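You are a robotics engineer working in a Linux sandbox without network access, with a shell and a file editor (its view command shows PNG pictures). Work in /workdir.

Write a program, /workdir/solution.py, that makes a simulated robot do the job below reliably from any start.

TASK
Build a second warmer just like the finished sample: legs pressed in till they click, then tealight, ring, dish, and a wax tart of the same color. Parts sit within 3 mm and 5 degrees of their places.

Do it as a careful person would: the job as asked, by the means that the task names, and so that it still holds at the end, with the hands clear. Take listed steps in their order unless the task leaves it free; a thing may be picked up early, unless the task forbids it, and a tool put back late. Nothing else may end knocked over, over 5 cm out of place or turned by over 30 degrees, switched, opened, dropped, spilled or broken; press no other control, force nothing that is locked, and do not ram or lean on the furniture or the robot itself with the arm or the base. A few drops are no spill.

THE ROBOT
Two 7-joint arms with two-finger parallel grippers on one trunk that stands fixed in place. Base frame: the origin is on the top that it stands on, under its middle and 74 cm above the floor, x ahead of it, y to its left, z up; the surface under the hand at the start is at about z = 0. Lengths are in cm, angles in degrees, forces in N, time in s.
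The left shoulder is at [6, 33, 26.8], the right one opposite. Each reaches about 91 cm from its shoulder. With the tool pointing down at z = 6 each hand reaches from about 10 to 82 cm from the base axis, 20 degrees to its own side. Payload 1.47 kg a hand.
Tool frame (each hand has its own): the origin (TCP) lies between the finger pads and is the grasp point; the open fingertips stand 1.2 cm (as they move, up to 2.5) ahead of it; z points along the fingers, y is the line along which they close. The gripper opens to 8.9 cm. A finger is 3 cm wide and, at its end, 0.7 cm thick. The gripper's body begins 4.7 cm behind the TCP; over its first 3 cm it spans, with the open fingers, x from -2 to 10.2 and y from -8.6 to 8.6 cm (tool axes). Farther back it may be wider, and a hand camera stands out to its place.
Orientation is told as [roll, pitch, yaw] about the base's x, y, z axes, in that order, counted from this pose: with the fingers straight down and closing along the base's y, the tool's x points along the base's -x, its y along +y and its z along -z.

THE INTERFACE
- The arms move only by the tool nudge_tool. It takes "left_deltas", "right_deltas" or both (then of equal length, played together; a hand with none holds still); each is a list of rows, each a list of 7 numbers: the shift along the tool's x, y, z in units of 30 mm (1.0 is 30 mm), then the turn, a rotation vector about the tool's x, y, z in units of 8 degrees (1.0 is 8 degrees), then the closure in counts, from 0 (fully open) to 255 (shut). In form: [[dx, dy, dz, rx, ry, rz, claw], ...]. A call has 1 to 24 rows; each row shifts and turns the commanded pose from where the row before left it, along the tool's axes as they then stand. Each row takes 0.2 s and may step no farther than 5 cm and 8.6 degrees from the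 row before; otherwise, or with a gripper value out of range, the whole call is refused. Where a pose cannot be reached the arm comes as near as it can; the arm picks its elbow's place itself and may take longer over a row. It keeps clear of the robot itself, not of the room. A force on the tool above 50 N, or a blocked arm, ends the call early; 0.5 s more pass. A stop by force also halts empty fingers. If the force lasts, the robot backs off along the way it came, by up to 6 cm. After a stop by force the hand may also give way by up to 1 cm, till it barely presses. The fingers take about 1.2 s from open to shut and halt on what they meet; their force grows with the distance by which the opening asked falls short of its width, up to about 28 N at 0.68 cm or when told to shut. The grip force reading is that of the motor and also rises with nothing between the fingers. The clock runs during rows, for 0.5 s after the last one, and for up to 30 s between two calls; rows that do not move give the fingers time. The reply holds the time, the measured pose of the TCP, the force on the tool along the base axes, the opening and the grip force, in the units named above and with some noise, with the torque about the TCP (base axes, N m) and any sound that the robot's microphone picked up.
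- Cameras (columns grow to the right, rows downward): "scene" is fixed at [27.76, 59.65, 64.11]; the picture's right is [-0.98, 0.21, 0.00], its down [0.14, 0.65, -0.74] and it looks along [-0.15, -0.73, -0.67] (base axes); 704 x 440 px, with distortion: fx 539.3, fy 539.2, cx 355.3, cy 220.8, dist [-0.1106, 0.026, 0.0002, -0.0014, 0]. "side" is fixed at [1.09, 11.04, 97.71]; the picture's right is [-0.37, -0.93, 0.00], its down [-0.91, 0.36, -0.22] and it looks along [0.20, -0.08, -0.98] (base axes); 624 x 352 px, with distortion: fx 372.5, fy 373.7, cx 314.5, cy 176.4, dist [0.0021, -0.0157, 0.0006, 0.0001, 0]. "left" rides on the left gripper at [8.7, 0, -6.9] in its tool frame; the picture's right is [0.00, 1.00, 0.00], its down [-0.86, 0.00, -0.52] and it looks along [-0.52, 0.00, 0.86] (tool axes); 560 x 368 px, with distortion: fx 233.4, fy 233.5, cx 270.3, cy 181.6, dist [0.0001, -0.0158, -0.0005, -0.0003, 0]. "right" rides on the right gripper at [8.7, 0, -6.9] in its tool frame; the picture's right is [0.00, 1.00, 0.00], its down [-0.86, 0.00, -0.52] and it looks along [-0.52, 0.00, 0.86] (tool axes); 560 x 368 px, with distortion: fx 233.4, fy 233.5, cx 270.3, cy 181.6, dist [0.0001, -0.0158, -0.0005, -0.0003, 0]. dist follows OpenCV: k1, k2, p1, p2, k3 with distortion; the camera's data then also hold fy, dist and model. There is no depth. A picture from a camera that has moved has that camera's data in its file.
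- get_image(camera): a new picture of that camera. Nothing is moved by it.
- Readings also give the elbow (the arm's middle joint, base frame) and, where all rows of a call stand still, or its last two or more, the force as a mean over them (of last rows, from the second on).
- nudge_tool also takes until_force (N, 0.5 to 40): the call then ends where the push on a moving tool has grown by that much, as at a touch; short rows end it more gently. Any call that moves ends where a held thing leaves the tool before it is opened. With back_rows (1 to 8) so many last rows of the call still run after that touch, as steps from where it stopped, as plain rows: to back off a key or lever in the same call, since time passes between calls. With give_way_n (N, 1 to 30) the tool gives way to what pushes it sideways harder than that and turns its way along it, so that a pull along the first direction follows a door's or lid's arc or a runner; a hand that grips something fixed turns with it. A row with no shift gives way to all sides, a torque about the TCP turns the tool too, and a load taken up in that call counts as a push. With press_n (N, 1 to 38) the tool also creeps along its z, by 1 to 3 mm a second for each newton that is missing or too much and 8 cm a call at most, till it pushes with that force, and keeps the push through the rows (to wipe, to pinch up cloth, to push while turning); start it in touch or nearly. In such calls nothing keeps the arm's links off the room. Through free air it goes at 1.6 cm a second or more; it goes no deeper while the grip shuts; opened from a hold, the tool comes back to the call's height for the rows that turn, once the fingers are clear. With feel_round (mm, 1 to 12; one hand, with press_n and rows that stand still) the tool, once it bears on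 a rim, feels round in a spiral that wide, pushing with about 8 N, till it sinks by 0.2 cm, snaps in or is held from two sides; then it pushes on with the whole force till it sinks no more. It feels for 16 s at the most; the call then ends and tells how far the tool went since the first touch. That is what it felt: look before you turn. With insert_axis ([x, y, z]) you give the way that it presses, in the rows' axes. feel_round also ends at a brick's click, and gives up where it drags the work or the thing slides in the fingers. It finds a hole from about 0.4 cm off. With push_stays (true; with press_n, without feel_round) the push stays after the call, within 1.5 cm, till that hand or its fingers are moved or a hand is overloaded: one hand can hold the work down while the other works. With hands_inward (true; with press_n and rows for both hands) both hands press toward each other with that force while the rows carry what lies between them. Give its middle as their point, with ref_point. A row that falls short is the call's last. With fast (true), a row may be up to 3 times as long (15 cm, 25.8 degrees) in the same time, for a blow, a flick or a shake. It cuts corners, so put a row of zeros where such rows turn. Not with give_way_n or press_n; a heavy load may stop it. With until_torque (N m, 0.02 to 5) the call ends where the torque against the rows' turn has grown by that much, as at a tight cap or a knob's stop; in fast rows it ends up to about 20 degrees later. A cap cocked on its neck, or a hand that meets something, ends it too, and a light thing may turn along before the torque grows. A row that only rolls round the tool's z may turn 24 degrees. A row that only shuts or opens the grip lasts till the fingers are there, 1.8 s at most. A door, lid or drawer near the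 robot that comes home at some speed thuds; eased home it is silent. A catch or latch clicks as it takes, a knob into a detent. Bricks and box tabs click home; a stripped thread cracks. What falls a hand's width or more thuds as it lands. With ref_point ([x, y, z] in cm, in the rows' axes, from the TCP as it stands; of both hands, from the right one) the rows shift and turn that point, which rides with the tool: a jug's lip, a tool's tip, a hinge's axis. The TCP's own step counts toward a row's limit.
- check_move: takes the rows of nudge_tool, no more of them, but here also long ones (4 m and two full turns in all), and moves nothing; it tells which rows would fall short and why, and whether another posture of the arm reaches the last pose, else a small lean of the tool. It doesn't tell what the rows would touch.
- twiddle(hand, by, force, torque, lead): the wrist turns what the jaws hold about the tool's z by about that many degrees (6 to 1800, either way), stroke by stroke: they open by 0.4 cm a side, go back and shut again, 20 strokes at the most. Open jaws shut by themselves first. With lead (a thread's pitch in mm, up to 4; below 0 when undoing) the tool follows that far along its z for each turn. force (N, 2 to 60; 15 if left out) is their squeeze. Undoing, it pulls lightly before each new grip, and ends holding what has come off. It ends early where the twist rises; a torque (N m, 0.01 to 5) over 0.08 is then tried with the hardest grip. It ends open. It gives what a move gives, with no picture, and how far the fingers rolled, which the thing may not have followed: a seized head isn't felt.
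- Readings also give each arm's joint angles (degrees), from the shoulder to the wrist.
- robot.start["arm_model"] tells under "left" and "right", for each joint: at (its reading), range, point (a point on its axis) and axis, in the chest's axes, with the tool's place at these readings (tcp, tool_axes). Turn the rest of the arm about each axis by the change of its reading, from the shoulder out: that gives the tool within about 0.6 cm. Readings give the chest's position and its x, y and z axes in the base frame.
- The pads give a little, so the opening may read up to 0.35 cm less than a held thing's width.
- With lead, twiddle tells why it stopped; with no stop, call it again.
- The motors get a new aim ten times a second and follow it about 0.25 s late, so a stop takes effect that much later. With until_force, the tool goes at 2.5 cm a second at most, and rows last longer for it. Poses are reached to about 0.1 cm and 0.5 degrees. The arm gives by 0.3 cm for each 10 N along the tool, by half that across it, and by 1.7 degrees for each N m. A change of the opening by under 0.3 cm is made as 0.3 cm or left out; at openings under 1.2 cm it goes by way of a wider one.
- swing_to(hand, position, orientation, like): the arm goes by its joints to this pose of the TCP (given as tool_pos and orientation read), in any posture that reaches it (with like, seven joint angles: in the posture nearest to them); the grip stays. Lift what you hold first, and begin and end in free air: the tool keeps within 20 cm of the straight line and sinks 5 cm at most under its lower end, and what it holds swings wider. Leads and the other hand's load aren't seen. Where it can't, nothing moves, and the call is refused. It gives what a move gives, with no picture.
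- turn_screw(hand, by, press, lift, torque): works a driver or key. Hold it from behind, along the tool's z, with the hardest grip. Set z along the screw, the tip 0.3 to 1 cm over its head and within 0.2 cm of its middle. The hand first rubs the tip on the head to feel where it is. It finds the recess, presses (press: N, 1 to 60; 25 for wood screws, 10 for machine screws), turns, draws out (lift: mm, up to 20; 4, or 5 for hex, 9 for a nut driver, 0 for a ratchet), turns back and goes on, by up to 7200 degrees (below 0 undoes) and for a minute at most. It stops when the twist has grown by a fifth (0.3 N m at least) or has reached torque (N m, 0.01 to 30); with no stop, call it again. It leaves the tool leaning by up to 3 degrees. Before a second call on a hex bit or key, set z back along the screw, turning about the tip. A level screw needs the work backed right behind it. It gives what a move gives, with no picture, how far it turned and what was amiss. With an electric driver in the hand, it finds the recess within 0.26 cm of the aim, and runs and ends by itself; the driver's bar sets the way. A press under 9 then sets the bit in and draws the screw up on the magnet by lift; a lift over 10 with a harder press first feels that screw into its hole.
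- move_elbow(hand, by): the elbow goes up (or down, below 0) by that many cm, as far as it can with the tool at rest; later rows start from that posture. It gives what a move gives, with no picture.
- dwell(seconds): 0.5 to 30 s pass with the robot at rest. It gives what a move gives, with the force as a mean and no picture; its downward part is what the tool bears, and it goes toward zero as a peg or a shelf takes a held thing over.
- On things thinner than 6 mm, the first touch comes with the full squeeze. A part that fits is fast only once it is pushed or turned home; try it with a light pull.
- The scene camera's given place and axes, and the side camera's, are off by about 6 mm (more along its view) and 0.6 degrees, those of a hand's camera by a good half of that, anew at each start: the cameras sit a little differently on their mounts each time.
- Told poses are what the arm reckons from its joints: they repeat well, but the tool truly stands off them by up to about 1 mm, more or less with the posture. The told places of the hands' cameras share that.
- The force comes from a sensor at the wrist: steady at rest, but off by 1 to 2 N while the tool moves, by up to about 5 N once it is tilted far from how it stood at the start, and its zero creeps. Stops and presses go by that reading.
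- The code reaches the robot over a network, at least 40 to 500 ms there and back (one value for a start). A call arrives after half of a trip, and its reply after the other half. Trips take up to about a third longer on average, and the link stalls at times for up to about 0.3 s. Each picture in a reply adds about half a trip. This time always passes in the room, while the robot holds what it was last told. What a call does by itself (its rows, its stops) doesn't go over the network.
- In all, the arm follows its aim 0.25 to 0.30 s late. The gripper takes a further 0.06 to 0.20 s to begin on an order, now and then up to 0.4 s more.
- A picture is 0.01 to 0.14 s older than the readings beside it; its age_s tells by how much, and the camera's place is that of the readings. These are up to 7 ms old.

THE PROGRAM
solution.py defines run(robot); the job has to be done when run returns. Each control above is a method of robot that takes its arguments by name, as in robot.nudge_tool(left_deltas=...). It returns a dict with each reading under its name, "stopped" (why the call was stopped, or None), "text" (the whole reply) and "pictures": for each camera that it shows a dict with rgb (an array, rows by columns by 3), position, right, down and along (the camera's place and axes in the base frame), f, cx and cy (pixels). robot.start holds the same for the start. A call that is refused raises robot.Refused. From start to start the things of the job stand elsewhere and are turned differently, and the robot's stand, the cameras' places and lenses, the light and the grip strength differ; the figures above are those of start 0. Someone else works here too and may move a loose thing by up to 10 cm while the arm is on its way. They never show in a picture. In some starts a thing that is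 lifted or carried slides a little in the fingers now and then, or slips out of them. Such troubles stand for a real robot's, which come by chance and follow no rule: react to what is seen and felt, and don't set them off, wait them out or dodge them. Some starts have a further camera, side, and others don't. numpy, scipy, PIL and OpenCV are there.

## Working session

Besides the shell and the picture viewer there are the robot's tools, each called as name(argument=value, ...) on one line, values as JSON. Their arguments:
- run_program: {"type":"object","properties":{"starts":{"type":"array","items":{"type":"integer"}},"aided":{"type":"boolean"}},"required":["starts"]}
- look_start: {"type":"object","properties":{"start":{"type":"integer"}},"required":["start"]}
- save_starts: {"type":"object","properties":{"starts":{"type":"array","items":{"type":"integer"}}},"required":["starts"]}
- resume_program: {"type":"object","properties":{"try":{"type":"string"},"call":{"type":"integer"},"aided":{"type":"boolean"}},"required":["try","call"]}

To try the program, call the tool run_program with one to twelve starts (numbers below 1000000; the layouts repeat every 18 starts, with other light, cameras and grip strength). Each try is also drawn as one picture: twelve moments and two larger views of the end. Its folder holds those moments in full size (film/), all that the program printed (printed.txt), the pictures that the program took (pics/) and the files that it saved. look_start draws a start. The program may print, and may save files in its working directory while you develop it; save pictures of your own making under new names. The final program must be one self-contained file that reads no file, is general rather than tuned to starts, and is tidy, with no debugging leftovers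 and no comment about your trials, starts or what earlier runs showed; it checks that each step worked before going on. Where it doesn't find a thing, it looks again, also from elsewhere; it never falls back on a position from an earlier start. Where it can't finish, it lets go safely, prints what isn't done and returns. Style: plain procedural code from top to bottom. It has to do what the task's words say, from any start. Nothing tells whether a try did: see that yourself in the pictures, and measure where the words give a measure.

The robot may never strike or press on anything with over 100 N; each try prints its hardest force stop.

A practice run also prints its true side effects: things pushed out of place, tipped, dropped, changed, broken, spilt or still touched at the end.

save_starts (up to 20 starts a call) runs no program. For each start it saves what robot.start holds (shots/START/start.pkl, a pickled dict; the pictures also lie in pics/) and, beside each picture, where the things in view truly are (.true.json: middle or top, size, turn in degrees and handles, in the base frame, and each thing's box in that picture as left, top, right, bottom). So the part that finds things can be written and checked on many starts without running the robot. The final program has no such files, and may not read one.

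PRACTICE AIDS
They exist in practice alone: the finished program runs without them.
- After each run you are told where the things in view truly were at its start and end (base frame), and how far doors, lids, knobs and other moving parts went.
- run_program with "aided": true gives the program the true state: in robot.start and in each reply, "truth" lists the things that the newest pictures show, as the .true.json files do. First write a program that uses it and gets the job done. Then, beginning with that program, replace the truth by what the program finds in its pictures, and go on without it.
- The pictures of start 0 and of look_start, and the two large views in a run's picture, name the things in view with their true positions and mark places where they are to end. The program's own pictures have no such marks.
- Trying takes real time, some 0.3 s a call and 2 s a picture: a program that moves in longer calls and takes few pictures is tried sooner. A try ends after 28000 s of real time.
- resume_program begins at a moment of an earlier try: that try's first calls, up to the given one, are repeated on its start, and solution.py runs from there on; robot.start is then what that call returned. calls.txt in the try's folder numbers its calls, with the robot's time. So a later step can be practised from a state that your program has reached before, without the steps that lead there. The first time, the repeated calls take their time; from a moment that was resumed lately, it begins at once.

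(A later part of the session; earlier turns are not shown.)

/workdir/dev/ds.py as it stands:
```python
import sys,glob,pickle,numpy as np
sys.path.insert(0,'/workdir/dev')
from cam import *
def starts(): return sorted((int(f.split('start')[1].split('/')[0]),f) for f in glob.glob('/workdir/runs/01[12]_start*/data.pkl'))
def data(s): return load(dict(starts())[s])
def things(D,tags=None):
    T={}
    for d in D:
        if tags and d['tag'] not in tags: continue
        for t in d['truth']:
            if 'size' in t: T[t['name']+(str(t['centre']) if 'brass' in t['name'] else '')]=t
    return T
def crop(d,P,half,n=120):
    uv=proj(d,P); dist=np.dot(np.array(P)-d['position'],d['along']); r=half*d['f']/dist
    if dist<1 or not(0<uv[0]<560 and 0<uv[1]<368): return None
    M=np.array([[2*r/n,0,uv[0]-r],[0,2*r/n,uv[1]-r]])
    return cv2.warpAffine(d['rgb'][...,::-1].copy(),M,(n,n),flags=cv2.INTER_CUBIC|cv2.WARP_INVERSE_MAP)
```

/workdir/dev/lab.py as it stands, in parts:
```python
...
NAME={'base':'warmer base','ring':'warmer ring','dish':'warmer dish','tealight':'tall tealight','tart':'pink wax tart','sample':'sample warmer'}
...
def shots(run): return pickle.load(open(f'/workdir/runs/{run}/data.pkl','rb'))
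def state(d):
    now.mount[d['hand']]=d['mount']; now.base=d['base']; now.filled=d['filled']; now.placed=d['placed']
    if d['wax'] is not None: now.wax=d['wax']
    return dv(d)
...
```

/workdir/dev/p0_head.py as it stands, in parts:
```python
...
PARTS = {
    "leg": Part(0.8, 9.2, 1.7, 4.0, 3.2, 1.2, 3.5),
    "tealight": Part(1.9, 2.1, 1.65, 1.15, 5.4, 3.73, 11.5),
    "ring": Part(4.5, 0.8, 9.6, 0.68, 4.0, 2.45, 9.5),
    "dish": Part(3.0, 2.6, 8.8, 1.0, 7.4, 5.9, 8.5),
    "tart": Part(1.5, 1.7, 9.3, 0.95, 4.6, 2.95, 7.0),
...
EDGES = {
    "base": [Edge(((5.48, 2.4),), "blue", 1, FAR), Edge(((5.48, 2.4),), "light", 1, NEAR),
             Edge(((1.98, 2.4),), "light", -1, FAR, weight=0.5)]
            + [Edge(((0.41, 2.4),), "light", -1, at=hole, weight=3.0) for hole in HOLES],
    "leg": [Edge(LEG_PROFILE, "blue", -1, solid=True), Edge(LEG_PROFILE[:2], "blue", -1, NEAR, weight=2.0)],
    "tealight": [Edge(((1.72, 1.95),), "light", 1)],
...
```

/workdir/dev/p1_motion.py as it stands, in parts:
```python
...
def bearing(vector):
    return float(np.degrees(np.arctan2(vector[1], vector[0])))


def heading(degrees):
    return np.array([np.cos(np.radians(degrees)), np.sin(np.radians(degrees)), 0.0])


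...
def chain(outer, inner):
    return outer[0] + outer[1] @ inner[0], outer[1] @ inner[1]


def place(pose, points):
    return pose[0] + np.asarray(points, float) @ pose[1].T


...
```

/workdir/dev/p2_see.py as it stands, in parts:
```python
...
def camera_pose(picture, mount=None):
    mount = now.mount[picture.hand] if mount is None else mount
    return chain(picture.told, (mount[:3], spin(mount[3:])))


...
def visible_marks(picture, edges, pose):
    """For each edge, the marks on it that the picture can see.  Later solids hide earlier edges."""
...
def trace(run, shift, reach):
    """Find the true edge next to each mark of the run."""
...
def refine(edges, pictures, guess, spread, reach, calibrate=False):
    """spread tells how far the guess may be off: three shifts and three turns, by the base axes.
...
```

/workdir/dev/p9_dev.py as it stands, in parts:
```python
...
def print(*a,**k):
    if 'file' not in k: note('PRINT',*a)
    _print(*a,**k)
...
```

run_program(starts=[0,3,4,5,6,7], aided=true)

```text
start 0: the program ran to its end; ended at 774 s after 511 calls; force stops 0; side effects: none; picture: runs/018_start0/film.png
truly, at the start (base frame, cm): warmer base middle [24.7, -0.1, 1.2], turned -92.0 degrees; tall tealight middle [10.3, 1.0, 1.1], turned -114.0 degrees; warmer ring middle [31.0, -15.9, 0.4], turned 140.0 degrees; warmer dish middle [19.8, -37.2, 1.3], turned -32.0 degrees; pink wax tart middle [18.0, 19.6, 0.9], turned -168.0 degrees; brass leg middle [42.2, 18.3, 5.9], turned -115.0 degrees; brass leg middle [40.2, 13.8, 5.9], turned -115.0 degrees; brass leg middle [38.1, 9.3, 5.9], turned -115.0 degrees; sample warmer middle [40.0, -2.0, 7.7], turned -90.0 degrees; leg block middle [40.2, 13.8, 1.0], turned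 -115.0 degrees; ring rest middle [21.5, -17.0, 0.5], turned -90.0 degrees; green wax tart middle [29.0, -27.0, 0.9], turned -90.0 degrees; carousel turntable middle [68.0, -12.0, 10.3], turned 90.0 degrees; leaflet middle [50.6, -40.0, 13.3], turned 90.0 degrees
truly, at the end (base frame, cm): warmer base middle [24.7, -0.1, 1.2], turned -92.0 degrees; tall tealight middle [24.7, -0.2, 2.7], turned 18.0 degrees; warmer ring middle [24.7, -0.1, 10.0], turned 28.0 degrees; warmer dish middle [24.8, -0.1, 10.1], turned 115.0 degrees; pink wax tart middle [24.7, 0.0, 10.2], turned -81.0 degrees; brass leg middle [23.1, 3.1, 6.3], turned -25.0 degrees; brass leg middle [22.8, -3.1, 6.3], turned 129.0 degrees; brass leg middle [28.3, -0.2, 6.3], turned -26.0 degrees
solution.py:1045: RuntimeWarning: invalid value encountered in arccos
  note("grip", kind, hand, "cost", _, "yaw", tool_yaw(tool[1]), "lean", np.degrees(np.arccos(-tool[1][2, 2])), "crowd", crowding_at(tool, kind, picture))  # dev
Setback: the fingers did not close on the tart.
The warmer is built.

start 3: the program ran to its end; ended at 456 s after 715 calls; force stops 0; side effects: wm dish is still touched; picture: runs/018_start3/film.png
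truly, at the start (base frame, cm): warmer base middle [27.5, -9.9, 1.2], turned -90.0 degrees; tall tealight middle [12.2, -13.5, 1.1], turned 13.0 degrees; warmer ring middle [35.2, -26.4, 1.4], turned -135.0 degrees; warmer dish middle [6.5, -22.6, 1.3], turned -130.0 degrees; pink wax tart middle [20.5, 1.0, 0.9], turned -171.0 degrees; brass leg middle [37.5, 15.5, 5.9], turned -98.0 degrees; brass leg middle [36.8, 10.6, 5.9], turned -98.0 degrees; brass leg middle [36.1, 5.6, 5.9], turned -98.0 degrees; leaflet middle [55.6, -50.0, 13.3], turned 90.0 degrees; leg block middle [36.8, 10.6, 1.0], turned -98.0 degrees; carousel turntable middle [73.0, -22.0, 10.3], turned 90.0 degrees; sample warmer middle [45.0, -12.0, 7.7], turned -90.0 degrees; green wax tart middle [34.0, -37.0, 0.9], turned -90.0 degrees; ring rest middle [30.6, -26.0, 0.5], turned -108.0 degrees; carousel base middle [81.0, -50.0, 0.9], turned 90.0 degrees; fan wheel middle [89.0, -28.5, 1.4], turned 90.0 degrees
truly, at the end (base frame, cm): warmer base middle [27.5, -10.0, 1.2], turned -89.0 degrees; tall tealight middle [27.5, -10.0, 2.7], turned -31.0 degrees; warmer ring middle [27.5, -9.9, 10.0], turned -89.0 degrees; warmer dish middle [6.5, -22.6, 12.8], turned -130.0 degrees; pink wax tart middle [20.5, 1.0, 0.9], turned -171.0 degrees; brass leg middle [25.7, -6.9, 6.3], turned -40.0 degrees; brass leg middle [25.8, -13.1, 6.3], turned -126.0 degrees; brass leg middle [31.1, -9.9, 6.3], turned -95.0 degrees; ring rest middle [30.6, -25.9, 0.5], turned -107.0 degrees; green wax tart middle [34.0, -37.0, 0.9], turned -90.0 degrees; sample warmer middle [45.0, -12.0, 7.7], turned -90.0 degrees
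solution.py:1045: RuntimeWarning: invalid value encountered in arccos
  note("grip", kind, hand, "cost", _, "yaw", tool_yaw(tool[1]), "lean", np.degrees(np.arccos(-tool[1][2, 2])), "crowd", crowding_at(tool, kind, picture))  # dev
Setback: the ring slipped out of the fingers.
Setback: there is no place to set the dish down.
Setback: there is no place to set the dish down.
Setback: there is no place to set the dish down.
Setback: there is no place to set the dish down.
Setback: there is no place to set the dish down.
Setback: there is no place to set the dish down.
Setback: there is no place to set the dish down.
Setback: there is no place to set the dish down.
Setback: there is no place to set the dish down.
Setback: there is no place to set the dish down.
Setback: there is no place to set the dish down.
Setback: there is no place to set the dish down.
Setback: there is no place to set the dish down.
Setback: there is no place to set the dish down.
Setback: there is no place to set the dish down.
Setback: there is no place to set the dish down.
Not done: dish, tart.

start 4: the program ran to its end; ended at 499 s after 358 calls; force stops 0; side effects: none; picture: runs/018_start4/film.png
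truly, at the start (base frame, cm): warmer base middle [45.2, -37.7, 1.2], turned -5.0 degrees; tall tealight middle [22.0, -43.9, 1.1], turned -139.0 degrees; warmer ring middle [41.5, -55.6, 0.4], turned 140.0 degrees; warmer dish middle [53.6, -70.4, 1.3], turned 140.0 degrees; pink wax tart middle [39.1, -6.9, 0.9], turned 101.0 degrees; brass leg middle [24.3, -20.1, 5.9], turned -41.0 degrees; brass leg middle [28.1, -23.3, 5.9], turned -41.0 degrees; brass leg middle [31.9, -26.6, 5.9], turned -41.0 degrees; leg block middle [28.1, -23.3, 1.0], turned -41.0 degrees; sample warmer middle [58.0, -22.6, 7.7], turned -45.0 degrees; ring rest middle [55.5, -46.3, 0.5], turned -45.0 degrees; teal party t-shirt middle [55.4, 24.3, 0.2], its own corners (two of the hem, then the upper outer ends) [[60.0, 52.5, 0.2], [83.6, 28.9, 0.2], [65.1, -1.7, 0.3], [29.5, 34.0, 0.3]], the middle of its top edge [41.1, 10.0, 0.2], 100% lying open
truly, at the end (base frame, cm): warmer base middle [45.2, -37.7, 1.2], turned -5.0 degrees; tall tealight middle [45.2, -37.6, 2.7], turned -9.0 degrees; warmer ring middle [45.2, -37.6, 10.0], turned 116.0 degrees; warmer dish middle [45.2, -37.6, 10.1], turned 137.0 degrees; pink wax tart middle [45.1, -37.8, 10.2], turned 79.0 degrees; brass leg middle [45.5, -34.1, 6.3], turned -16.0 degrees; brass leg middle [42.0, -39.2, 6.3], turned -30.0 degrees; brass leg middle [48.2, -39.7, 6.3], turned -46.0 degrees
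Setback: the tealight did not come down on its seat.
Setback: the fingers did not close on the dish.
The warmer is built.

start 5: the program ran to its end; ended at 658 s after 464 calls; force stops 0; side effects: none; picture: runs/018_start5/film.png
truly, at the start (base frame, cm): warmer base middle [34.3, -32.7, 1.2], turned -53.0 degrees; tall tealight middle [15.3, -0.1, 1.1], turned 92.0 degrees; warmer ring middle [54.3, -61.9, 0.4], turned 153.0 degrees; warmer dish middle [41.7, -49.6, 1.3], turned 112.0 degrees; pink wax tart middle [17.8, -26.1, 0.9], turned 37.0 degrees; brass leg middle [22.9, -4.8, 5.9], turned -36.0 degrees; brass leg middle [26.9, -7.8, 5.9], turned -36.0 degrees; brass leg middle [31.0, -10.7, 5.9], turned -36.0 degrees; sample warmer middle [50.9, -15.6, 7.7], turned -45.0 degrees; leg block middle [26.9, -7.8, 1.0], turned -36.0 degrees; ring rest middle [48.4, -39.3, 0.5], turned -45.0 degrees; carousel turntable middle [77.8, -2.8, 10.3], turned 135.0 degrees; green wax tart middle [60.8, -41.0, 0.9], turned -45.0 degrees
truly, at the end (base frame, cm): warmer base middle [34.3, -32.7, 1.2], turned -54.0 degrees; tall tealight middle [34.2, -32.7, 2.7], turned 48.0 degrees; warmer ring middle [34.3, -32.8, 10.0], turned -174.0 degrees; warmer dish middle [34.3, -32.9, 10.1], turned 177.0 degrees; pink wax tart middle [34.3, -33.0, 10.2], turned 78.0 degrees; brass leg middle [37.2, -30.6, 6.3], turned -62.0 degrees; brass leg middle [34.7, -36.3, 6.3], turned -16.0 degrees; brass leg middle [31.0, -31.3, 6.3], turned 0.0 degrees
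Setback: the leg slipped out of the fingers.
Setback: the fingers did not get round the leg.
Setback: the leg is no longer where it was.
The warmer is built.

start 6: the program ran to its end; ended at 720 s after 455 calls; force stops 0; side effects: none; picture: runs/018_start6/film.png
truly, at the start (base frame, cm): warmer base middle [16.9, -6.2, 1.2], turned 153.0 degrees; tall tealight middle [12.7, 17.7, 1.1], turned 4.0 degrees; warmer ring middle [27.9, -23.1, 1.4], turned 174.0 degrees; warmer dish middle [31.5, -46.9, 1.3], turned 176.0 degrees; pink wax tart middle [19.8, 20.6, 0.9], turned 132.0 degrees; brass leg middle [31.5, 14.1, 5.9], turned -59.0 degrees; brass leg middle [34.0, 9.8, 5.9], turned -59.0 degrees; brass leg middle [36.6, 5.5, 5.9], turned -59.0 degrees; sample warmer middle [45.0, -7.0, 7.7], turned -90.0 degrees; leg block middle [34.0, 9.8, 1.0], turned -59.0 degrees; green wax tart middle [34.0, -32.0, 0.9], turned -90.0 degrees; ring rest middle [23.3, -24.2, 0.5], turned -86.0 degrees; leaflet middle [55.6, -45.0, 13.3], turned 90.0 degrees
truly, at the end (base frame, cm): warmer base middle [16.9, -6.3, 1.2], turned 154.0 degrees; tall tealight middle [16.9, -6.3, 2.7], turned -7.0 degrees; warmer ring middle [17.0, -6.3, 10.0], turned 154.0 degrees; warmer dish middle [17.0, -6.2, 10.1], turned -131.0 degrees; pink wax tart middle [16.9, -6.3, 10.2], turned -176.0 degrees; brass leg middle [20.5, -6.0, 6.3], turned -56.0 degrees; brass leg middle [14.9, -3.3, 6.3], turned -71.0 degrees; brass leg middle [15.3, -9.5, 6.3], turned -157.0 degrees
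Setback: the leg slipped out of the fingers.
Setback: the leg slipped out of the fingers.
Setback: no hand can reach the leg.
Setback: the tealight did not come down on its seat.
Setback: the ring did not come down on its seat.
The warmer is built.

start 7: the program ran to its end; ended at 427 s after 319 calls; force stops 0; side effects: none; picture: runs/018_start7/film.png
truly, at the start (base frame, cm): warmer base middle [30.2, -13.8, 1.2], turned -88.0 degrees; tall tealight middle [9.3, 9.0, 1.1], turned -33.0 degrees; warmer ring middle [35.5, -32.8, 1.4], turned 84.0 degrees; warmer dish middle [25.9, -47.6, 1.3], turned -96.0 degrees; pink wax tart middle [41.3, -6.2, 0.9], turned -91.0 degrees; brass leg middle [31.1, 10.6, 5.9], turned -94.0 degrees; brass leg middle [30.8, 5.6, 5.9], turned -94.0 degrees; brass leg middle [30.4, 0.6, 5.9], turned -94.0 degrees; sample warmer middle [45.0, -17.0, 7.7], turned -90.0 degrees; ring rest middle [31.6, -31.0, 0.5], turned -106.0 degrees; leg block middle [30.8, 5.6, 1.0], turned -94.0 degrees; green wax tart middle [34.0, -42.0, 0.9], turned -90.0 degrees; leaflet middle [55.6, -55.0, 13.3], turned 90.0 degrees
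truly, at the end (base frame, cm): warmer base middle [30.2, -13.8, 1.2], turned -89.0 degrees; tall tealight middle [30.3, -13.8, 2.7], turned 42.0 degrees; warmer ring middle [30.2, -13.8, 10.0], turned 151.0 degrees; warmer dish middle [30.1, -13.9, 10.1], turned -64.0 degrees; pink wax tart middle [30.2, -13.8, 10.2], turned 151.0 degrees; brass leg middle [28.3, -10.7, 6.3], turned -122.0 degrees; brass leg middle [28.5, -17.0, 6.3], turned -107.0 degrees; brass leg middle [33.8, -13.7, 6.3], turned 12.0 degrees; green wax tart middle [34.0, -42.0, 0.9], turned -90.0 degrees; leaflet middle [55.6, -55.0, 13.3], turned 90.0 degrees
The warmer is built.
```

```bash
cd /workdir; cat > dev/lg.sh <<'E'
#!/bin/bash
# lg.sh run [before] : log lines round each setback
sed 's/ tilt 0 yaw.*//; s/  | err/ err/' /workdir/runs/$1/log.txt | cut -c1-${W:-190} | grep -B${2:-3} -A${3:-0} "Setback"
E
chmod +x dev/lg.sh; for s in 0 4; do echo == $s; dev/lg.sh 018_start$s 3 3; done; echo == 3;  dev/lg.sh 018_start3 2 7 | head -24; echo; grep -h "grip " runs/018_start0/log.txt | cut -c1-120
```

```text
== 0
714 #79 recognize tart 0.74 [29.99 12.02 0.00] err [0.09 0.02 -0.05]
714 #79 grip tart right cost 0.58 yaw -135.00 lean 0.00 crowd 0.19 
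718 #80 pregrasp tart 0.87 [30.01 11.97 0.00] err [0.11 -0.03 -0.05]
726 #80 PRINT Setback: the fingers did not close on the tart. 
732 #81 recognize tart 0.76 [30.64 17.35 0.00] err [0.14 -0.05 -0.05]
732 #81 grip tart right cost 0.23 yaw -120.00 lean 0.00 crowd 0.00 
737 #82 pregrasp tart 0.85 [30.60 17.33 0.00] err [0.10 -0.07 -0.05]
== 4
311 #31 load tealight 0.81 [-0.03 0.03 -0.04] in tool [-0.50 0.02 3.48] [45.09 -37.61 13.12] err [-0.11 -0.01 -0.03]
311 #31 work 0.94 [45.18 -37.68 -0.01] 85.30 err [-0.02 0.02 -0.01]
320 #31 set tealight left 0.68 F [-0.1, 0.2, 0.0] True 
322 #31 PRINT Setback: the tealight did not come down on its seat. 
329 #32 load tealight 0.69 [-0.04 -0.00 -0.09] in tool [-0.50 -0.03 3.57] [45.16 -37.66 12.98] err [-0.04 -0.16 -0.17]
329 #32 work 0.95 [45.18 -37.69 -0.00] 85.25 err [-0.02 0.01 -0.00]
341 #32 set tealight left -0.17 F [0.4, 0.3, 1.4] True 
--
394 #38 recognize dish 0.83 [53.54 -70.42 0.00] err [-0.06 -0.02 0.00]
394 #38 grip dish right cost 0.48 yaw -210.00 lean 0.00 crowd 0.32 
398 #39 pregrasp dish 0.87 [53.55 -70.44 0.00] err [-0.05 -0.04 0.00]
406 #39 PRINT Setback: the fingers did not close on the dish. 
412 #40 recognize dish 0.95 [59.91 -73.00 0.00] err [-0.09 -0.10 0.00]
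412 #40 grip dish right cost 1.39 yaw -210.00 lean 0.00 crowd 0.02 
418 #41 pregrasp dish 0.93 [59.93 -73.01 0.00] err [-0.07 -0.11 0.00]
== 3
283 #30 grip ring left cost 2.72 yaw -14.71 lean 0.10 crowd 0.57 
286 #31 pregrasp ring 0.77 [35.20 -26.21 0.95] err [0.00 0.19 -0.05]
296 #31 PRINT Setback: the ring slipped out of the fingers. 
301 #32 recognize ring 0.77 [35.47 -26.35 1.05] err [-0.03 0.15 0.05]
301 #32 grip ring left cost 0.49 yaw 47.15 lean 0.51 crowd 0.00 
306 #33 pregrasp ring 0.70 [35.47 -26.36 0.98] err [-0.03 0.14 -0.02]
320 #34 load ring 0.88 [0.02 0.14 -0.03] in tool [-0.12 -3.29 2.70] [27.52 -9.62 19.08] err [0.02 0.18 -0.02]
320 #34 work 0.85 [27.52 -9.78 -0.03] 1.21 err [0.02 0.22 -0.03]
328 #34 set ring left -0.01 F [0.2, -0.3, 0.8] True 
335 #35 work 0.72 [27.50 -9.71 -0.04] 1.25 err [-0.00 0.29 -0.04]
--
341 #36 grip dish left cost 10.73 yaw -120.00 lean 15.00 crowd 2.19 
347 #37 pregrasp dish 0.77 [6.54 -22.43 0.00] err [0.04 0.17 0.00]
356 #37 PRINT Setback: there is no place to set the dish down. 
364 #37 PRINT Setback: there is no place to set the dish down. 
370 #37 PRINT Setback: there is no place to set the dish down. 
377 #37 PRINT Setback: there is no place to set the dish down. 
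384 #37 PRINT Setback: there is no place to set the dish down. 
390 #37 PRINT Setback: there is no place to set the dish down. 
397 #37 PRINT Setback: there is no place to set the dish down. 
403 #37 PRINT Setback: there is no place to set the dish down. 
410 #37 PRINT Setback: there is no place to set the dish down. 
416 #37 PRINT Setback: there is no place to set the dish down. 
421 #37 PRINT Setback: there is no place to set the dish down. 

205 #28 grip leg left cost 0.65 yaw 30.00 lean nan crowd 0.00 
322 #41 grip leg left cost 0.54 yaw -120.00 lean 0.00 crowd 0.00 
468 #57 grip leg right cost 1.07 yaw -90.00 lean 0.00 crowd 0.00 
510 #60 grip tealight right cost 9.08 yaw -195.00 lean 0.00 crowd 0.79 
559 #65 grip ring right cost 3.72 yaw -10.13 lean 0.06 crowd 2.17 
603 #69 grip dish right cost 10.27 yaw -225.00 lean 30.00 crowd 0.77 
640 #72 grip dish right cost 0.65 yaw -120.00 lean 0.00 crowd 0.34 
680 #76 grip tart right cost 8.20 yaw -180.00 lean 15.00 crowd 0.00 
714 #79 grip tart right cost 0.58 yaw -135.00 lean 0.00 crowd 0.19 
732 #81 grip tart right cost 0.23 yaw -120.00 lean 0.00 crowd 0.00 
```

```bash
cd /workdir; for s in 5 6; do echo == $s; dev/lg.sh 018_start$s 2 11; done
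```

```text
== 5
183 #20 grip leg right cost 0.17 yaw -135.00 lean 0.00 crowd 0.00 
186 #21 pregrasp leg 0.92 [31.00 -10.79 1.30] err [-0.00 -0.09 0.00]
195 #21 PRINT Setback: the leg slipped out of the fingers. 
200 #22 recognize leg 0.94 [30.92 -10.75 1.30] err [0.02 -0.05 -0.00]
200 #22 recognize leg 0.94 [22.96 -4.83 1.30] err [-0.04 -0.03 -0.00]
200 #22 grip leg right cost 0.17 yaw -120.00 lean 0.00 crowd 0.00 
204 #23 pregrasp leg 0.92 [22.98 -4.87 1.30] err [-0.02 -0.07 0.00]
217 #24 load leg 0.94 [-0.07 0.07 0.05] in tool [-0.09 -0.04 7.72] [37.20 -30.41 5.14] err [-0.00 -0.01 0.04]
217 #24 work 0.91 [34.31 -32.72 0.01] 36.74 err [0.01 -0.02 0.01]
223 #24 feed 0 0 left 0.50 F [0.0, -0.3, -0.9] False 
228 #24 feed 0 0 left 0.47 F [-0.1, 0.1, -0.8] False 
233 #24 feed 0.13 0 left 0.54 F [-0.2, -0.3, -0.8] False 
237 #24 feed 0.13 180 left 0.73 F [0.0, -0.2, 0.2] False 
242 #24 feed 0.13 90 left 0.54 F [-0.2, 0.0, -0.4] False 
--
281 #28 grip leg right cost 16.28 yaw -150.36 lean 1.29 crowd 8.37 
289 #29 pregrasp leg 0.55 [31.53 -10.43 2.36] err [0.63 0.27 1.06]
293 #29 PRINT Setback: the fingers did not get round the leg. 
298 #30 recognize leg 0.93 [30.99 -10.75 1.30] err [-0.01 -0.05 -0.00]
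298 #30 fallen 0.77 [27.14 -12.94 -0.15] [-0.85 -0.48 -0.20] 
305 #31 fallen two views 0.50 [27.94 -12.49 1.37] [-0.84 -0.48 -0.24] 
315 #31 grip leg left cost 18.53 yaw -149.99 lean 14.12 crowd 8.69 
324 #32 pregrasp leg 0.14 [32.14 -9.97 2.48] err [1.14 0.73 1.18]
324 #32 PRINT Setback: the leg is no longer where it was. 
331 #33 recognize leg 0.94 [31.09 -10.47 1.30] err [0.09 0.23 -0.00]
331 #33 fallen 0.70 [28.50 -6.98 -0.39] [-0.58 0.78 -0.25] 
337 #34 fallen two views 0.46 [28.92 -7.55 0.83] [-0.57 0.77 -0.30] 
342 #35 recognize leg 0.91 [31.04 -10.56 1.30] err [0.04 0.14 -0.00]
342 #35 fallen 0.61 [26.97 -9.69 0.97] [-0.98 0.21 -0.03] 
349 #36 fallen two views 0.45 [27.47 -9.82 1.71] [-0.98 0.19 -0.10] 
407 #44 survey [50.50 -15.70 0.00] [0.06 0.32] standing 1 base 0.75 [ 35. -32.] ring 0.90 [ 54. -62.] dish 0.94 [ 42. -50.] tealight 0.95 [15. -0.] tart 0.89 [ 18. -26.] leg 0.79 [ 31. -11.]
419 #45 recognize leg 0.94 [31.08 -10.46 1.30] err [0.08 0.24 -0.00]
419 #45 grip leg left cost 2.20 yaw -240.00 lean 15.00 crowd 0.00 
423 #46 pregrasp leg 0.92 [31.14 -10.52 1.30] err [0.14 0.18 -0.00]
435 #47 load leg 0.89 [0.08 0.15 -0.15] in tool [-1.86 -0.21 7.58] [31.13 -31.15 5.10] err [0.03 0.15 -0.10] tilt 1 yaw 88
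== 6
138 #17 grip leg right cost 0.32 yaw -75.00 lean 0.00 crowd 0.00 
145 #18 pregrasp leg 0.89 [34.10 9.71 1.30] err [0.10 -0.09 0.00]
155 #18 PRINT Setback: the leg slipped out of the fingers. 
162 #19 recognize leg 0.93 [34.03 9.71 1.30] err [0.03 0.01 -0.00]
162 #19 recognize leg 0.94 [31.56 14.07 1.30] err [0.06 -0.03 -0.00]
162 #19 grip leg right cost 0.02 yaw -120.00 lean 0.00 crowd 0.00 
167 #20 pregrasp leg 0.94 [31.54 14.01 1.30] err [0.04 -0.09 0.00]
180 #21 load leg 0.92 [0.02 0.00 0.05] in tool [0.04 0.02 7.63] [20.59 -6.13 5.30] err [-0.01 -0.03 -0.00]
180 #21 work 0.94 [16.93 -6.24 -0.05] 3.04 err [0.03 -0.04 -0.05]
187 #21 feed 0 0 left 0.20 F [-0.5, 0.3, 0.8] False 
192 #21 press 5 [0.07 -0.01 -0.19] F [0.30 -4.40 15.90] True 
202 #22 recognize leg 0.94 [34.00 9.70 1.30] err [0.00 0.00 -0.00]
202 #22 fallen 0.59 [31.85 5.65 0.30] [-0.47 -0.88 -0.10] 
209 #23 fallen two views 0.42 [32.37 6.60 1.77] [-0.46 -0.87 -0.16] 
--
215 #24 grip leg right cost 0.33 yaw -135.00 lean 0.00 crowd 0.00 
220 #25 pregrasp leg 0.94 [36.65 5.44 1.30] err [0.05 -0.06 0.00]
230 #25 PRINT Setback: the leg slipped out of the fingers. 
236 #26 recognize leg 0.94 [36.70 5.45 1.30] err [0.10 -0.05 -0.00]
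236 #26 recognize leg 0.93 [34.05 9.69 1.30] err [0.05 -0.01 -0.00]
236 #26 fallen 0.59 [33.59 2.14 0.34] [-0.69 -0.72 -0.11] 
244 #27 fallen two views 0.45 [34.12 2.70 1.44] [-0.68 -0.72 -0.15] 
250 #28 recognize leg 0.92 [36.73 5.51 1.30] err [0.13 0.01 -0.00]
250 #28 recognize leg 0.92 [34.11 9.75 1.30] err [0.11 0.05 -0.00]
250 #28 fallen 0.82 [34.57 1.55 -0.51] [-0.48 -0.85 -0.23] 
258 #29 fallen two views 0.52 [35.00 2.33 0.92] [-0.46 -0.84 -0.29] 
258 #29 PRINT Setback: no hand can reach the leg. 
269 #30 recognize leg 0.93 [36.71 5.46 1.30] err [0.11 -0.04 -0.00]
269 #30 recognize leg 0.94 [34.06 9.71 1.30] err [0.06 0.01 -0.00]
269 #30 fallen 0.69 [33.76 2.22 0.05] [-0.66 -0.72 -0.19] 
276 #31 fallen two views 0.44 [34.32 2.86 1.35] [-0.66 -0.71 -0.24] 
282 #32 recognize leg 0.91 [36.72 5.54 1.30] err [0.12 0.04 -0.00]
282 #32 recognize leg 0.90 [34.07 9.76 1.30] err [0.07 0.06 -0.00]
282 #32 fallen 0.79 [36.67 1.08 -0.75] [-0.01 -0.96 -0.28] 
292 #33 fallen two views 0.49 [36.69 2.07 0.84] [-0.01 -0.94 -0.35] 
347 #41 survey [44.80 -6.70 0.00] [-0.03 0.38] standing 2 base 0.71 [18. -6.] ring 0.88 [ 28. -23.] dish 0.93 [ 31. -47.] tealight 0.91 [13. 18.] tart 0.93 [20. 21.] leg 0.76 [34. 10.] falle
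359 #42 recognize leg 0.94 [33.81 9.89 1.30] err [-0.19 0.19 -0.00]
359 #42 grip leg left cost 0.22 yaw -225.00 lean 0.00 crowd 0.00 
--
520 #53 work 0.94 [17.01 -6.28 0.05] 3.48 err [0.11 0.02 0.05]
530 #53 set tealight left 0.78 F [-0.6, 0.0, 0.3] True 
532 #53 PRINT Setback: the tealight did not come down on its seat. 
539 #54 load tealight 0.69 [-0.02 0.04 -0.27] in tool [-0.46 -0.04 3.61] [17.05 -6.20 12.91] err [0.15 0.00 0.06]
539 #54 work 0.96 [16.98 -6.27 0.04] 3.45 err [0.08 0.03 0.04]
550 #54 set tealight left 0.03 F [0.1, 0.4, 0.6] True 
560 #55 work 0.91 [17.01 -6.27 0.04] 3.39 err [0.11 0.03 0.04]
560 #55 seated tealight 0.89 [0.08 0.21 0.33] 1.62 [17.09 -6.06 2.02] err [0.29 0.24 0.37]
565 #56 recognize ring 0.91 [27.92 -23.13 1.00] err [0.02 -0.03 -0.00]
565 #56 grip ring right cost 0.69 yaw -186.28 lean 0.39 crowd 0.00 
570 #57 pregrasp ring 0.89 [27.92 -23.18 1.01] err [0.02 -0.08 0.01]
586 #58 load ring 0.91 [0.10 0.01 0.03] in tool [-0.02 3.33 2.63] [17.16 -6.24 19.15] err [0.06 -0.04 0.05]
586 #58 work 0.91 [17.02 -6.23 -0.01] 3.49 err [0.12 0.07 -0.01]
593 #58 set ring left 1.01 F [-0.3, 0.6, -0.8] True 
595 #58 PRINT Setback: the ring did not come down on its seat. 
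600 #59 load ring 0.80 [0.02 0.12 -0.02] in tool [-0.05 3.22 2.65] [17.06 -6.13 19.10] err [-0.04 0.07 -0.00]
600 #59 work 0.96 [16.99 -6.28 0.03] 3.58 err [0.09 0.02 0.03]
610 #59 set ring left 0.05 F [-0.2, 0.7, -0.8] True 
620 #60 work 0.72 [17.03 -6.27 -0.01] 3.51 err [0.13 0.03 -0.01]
620 #60 seated ring 0.73 [0.05 -0.00 0.04] 0.59 [17.08 -6.27 9.63] err [0.08 0.03 0.03]
628 #61 recognize dish 0.94 [31.47 -46.78 0.00] err [-0.03 0.12 0.00]
628 #61 grip dish right cost 0.87 yaw -225.00 lean 0.00 crowd 0.50 
632 #62 pregrasp dish 0.95 [31.43 -46.80 0.00] err [-0.07 0.10 0.00]
648 #63 load dish 0.84 [0.01 0.04 -0.04] in tool [-0.42 -0.03 3.79] [17.17 -6.19 17.23] err [-0.03 0.01 -0.07]
648 #63 work 0.69 [17.00 -6.31 -0.02] 3.85 err [0.10 -0.01 -0.02]
656 #63 set dish left -0.01 F [0.1, 0.3, 0.7] True 
```

```bash
cd /workdir; grep -A9 "^223 #24 feed" runs/018_start5/log.txt | cut -c1-120 | tail -6; cat > dev/e_rad.py <<'E'
import sys,glob; sys.path.insert(0,'/workdir/dev')
from lab import *
from collections import defaultdict
R=defaultdict(list)
for run in sys.argv[1:]:
  for path in sorted(glob.glob(f'/workdir/runs/{run}_start*')):
    for d in shots(path.split('/')[-1]):
        if not d['truth'] or not d['mount'].any() or d['tool'][0][2]>30: continue
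        p=None
        for kind in ('dish','tart','tealight'):
            ts=[t for t in d['truth'] if t['name']==NAME[kind]]
            if not ts: continue
            p=p or state(d)
            c=np.array(ts[0]['centre']); held=d['load'] and d['load'][0]==kind
            if held: z=chain(d['tool'],d['load'][1])[0][2]; ztrue=c[2]-ts[0]['size'][2]/2; z=ztrue
            elif c[2]<1.5: z=0
            elif kind in d['placed'] or abs(c[2]-PARTS[kind].seat-PARTS[kind].height/2)<0.2: z=PARTS[kind].seat
            else: continue
            pose=np.array([c[0],c[1],z]),np.eye(3)
            eye=camera_pose(p)[0]; dist=np.linalg.norm(eye-c)
            if dist>27: continue
            q,ps=refine(EDGES[kind],[p],pose,(.3,.3,0,0,0,0),5)
            if q<0.55: continue
            for run_ in visible_marks(p,EDGES[kind],ps):
                trace(run_,np.zeros(2),3)
                r=((run_.found-run_.pixels)*run_.normals).sum(1); ok=run_.trust>0.5
                if ok.sum()<15: continue
                scale=233/((place(ps,run_.marks)-eye)@camera_pose(p)[1][:,2]).mean()
                R[kind,run_.edge.profile,'held' if held else 'seat' if z>1 else 'table'].append((np.median(r[ok]),np.median(r[ok])/scale,dist,*(ps[0]-pose[0])[:2]@np.array([heading(bearing(c-eye))[:2],heading(bearing(c-eye)+90)[:2]]).T))
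for k in sorted(R):
    a=np.array(R[k]); print(k,len(a),'px,cm,dist,radial err,side err',a.mean(0),a.std(0))
E
python3 dev/e_rad.py 016 017 018
```

```text
242 #24 feed 0.13 90 left 0.54 F [-0.2, 0.0, -0.4] False 
248 #24 feed 0.13 270 left 0.13 F [-0.5, -0.1, 0.2] False 
253 #24 press 7 [0.03 -0.01 -0.14] F [-1.10 1.10 19.80] True 
262 #25 recognize leg 0.94 [30.90 -10.79 1.30]  | err [0.00 -0.09 -0.00] tilt 0 yaw 62
262 #25 fallen 0.61 [27.71 -13.90 0.63] [-0.71 -0.70 -0.07] 
269 #26 fallen two views 0.49 [28.29 -13.33 1.71] [-0.71 -0.69 -0.11] 
('dish', ((2.72, 2.6),), 'held') 8 px,cm,dist,radial err,side err [-0.14 -0.01 13.17 -0.07  0.06] [0.54 0.03 0.36 0.1  0.05]
('dish', ((2.72, 2.6),), 'seat') 29 px,cm,dist,radial err,side err [-0.5  -0.04 21.6  -0.08  0.04] [0.29 0.02 2.27 0.14 0.06]
('dish', ((2.72, 2.6),), 'table') 27 px,cm,dist,radial err,side err [-0.39 -0.03 20.52 -0.06  0.01] [0.21 0.02 1.63 0.09 0.07]
('dish', ((3.0, 2.6),), 'held') 8 px,cm,dist,radial err,side err [ 0.05  0.   13.17 -0.07  0.06] [0.22 0.01 0.36 0.1  0.05]
('dish', ((3.0, 2.6),), 'seat') 30 px,cm,dist,radial err,side err [ 0.16  0.01 21.41 -0.08  0.04] [0.34 0.02 2.44 0.14 0.06]
('dish', ((3.0, 2.6),), 'table') 27 px,cm,dist,radial err,side err [-0.15 -0.01 20.52 -0.06  0.01] [0.18 0.01 1.63 0.09 0.07]
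('tart', ((1.25, 0.0), (1.46, 1.7)), 'held') 8 px,cm,dist,radial err,side err [-0.78 -0.04 12.89 -0.05  0.04] [0.3  0.02 0.4  0.07 0.06]
('tart', ((1.25, 0.0), (1.46, 1.7)), 'seat') 8 px,cm,dist,radial err,side err [-0.43 -0.04 22.85 -0.02  0.04] [0.1  0.01 0.27 0.03 0.05]
('tart', ((1.25, 0.0), (1.46, 1.7)), 'table') 52 px,cm,dist,radial err,side err [-0.33 -0.03 21.86 -0.03  0.01] [0.19 0.02 2.38 0.09 0.08]
('tealight', ((1.72, 1.95),), 'held') 10 px,cm,dist,radial err,side err [-0.59 -0.03 13.29 -0.    0.01] [0.23 0.01 0.47 0.08 0.04]
('tealight', ((1.72, 1.95),), 'seat') 31 px,cm,dist,radial err,side err [-0.4  -0.03 23.08 -0.07  0.  ] [0.22 0.01 1.65 0.11 0.07]
('tealight', ((1.72, 1.95),), 'table') 34 px,cm,dist,radial err,side err [-0.36 -0.03 21.87 -0.04 -0.02] [0.23 0.02 2.45 0.1  0.08]
```

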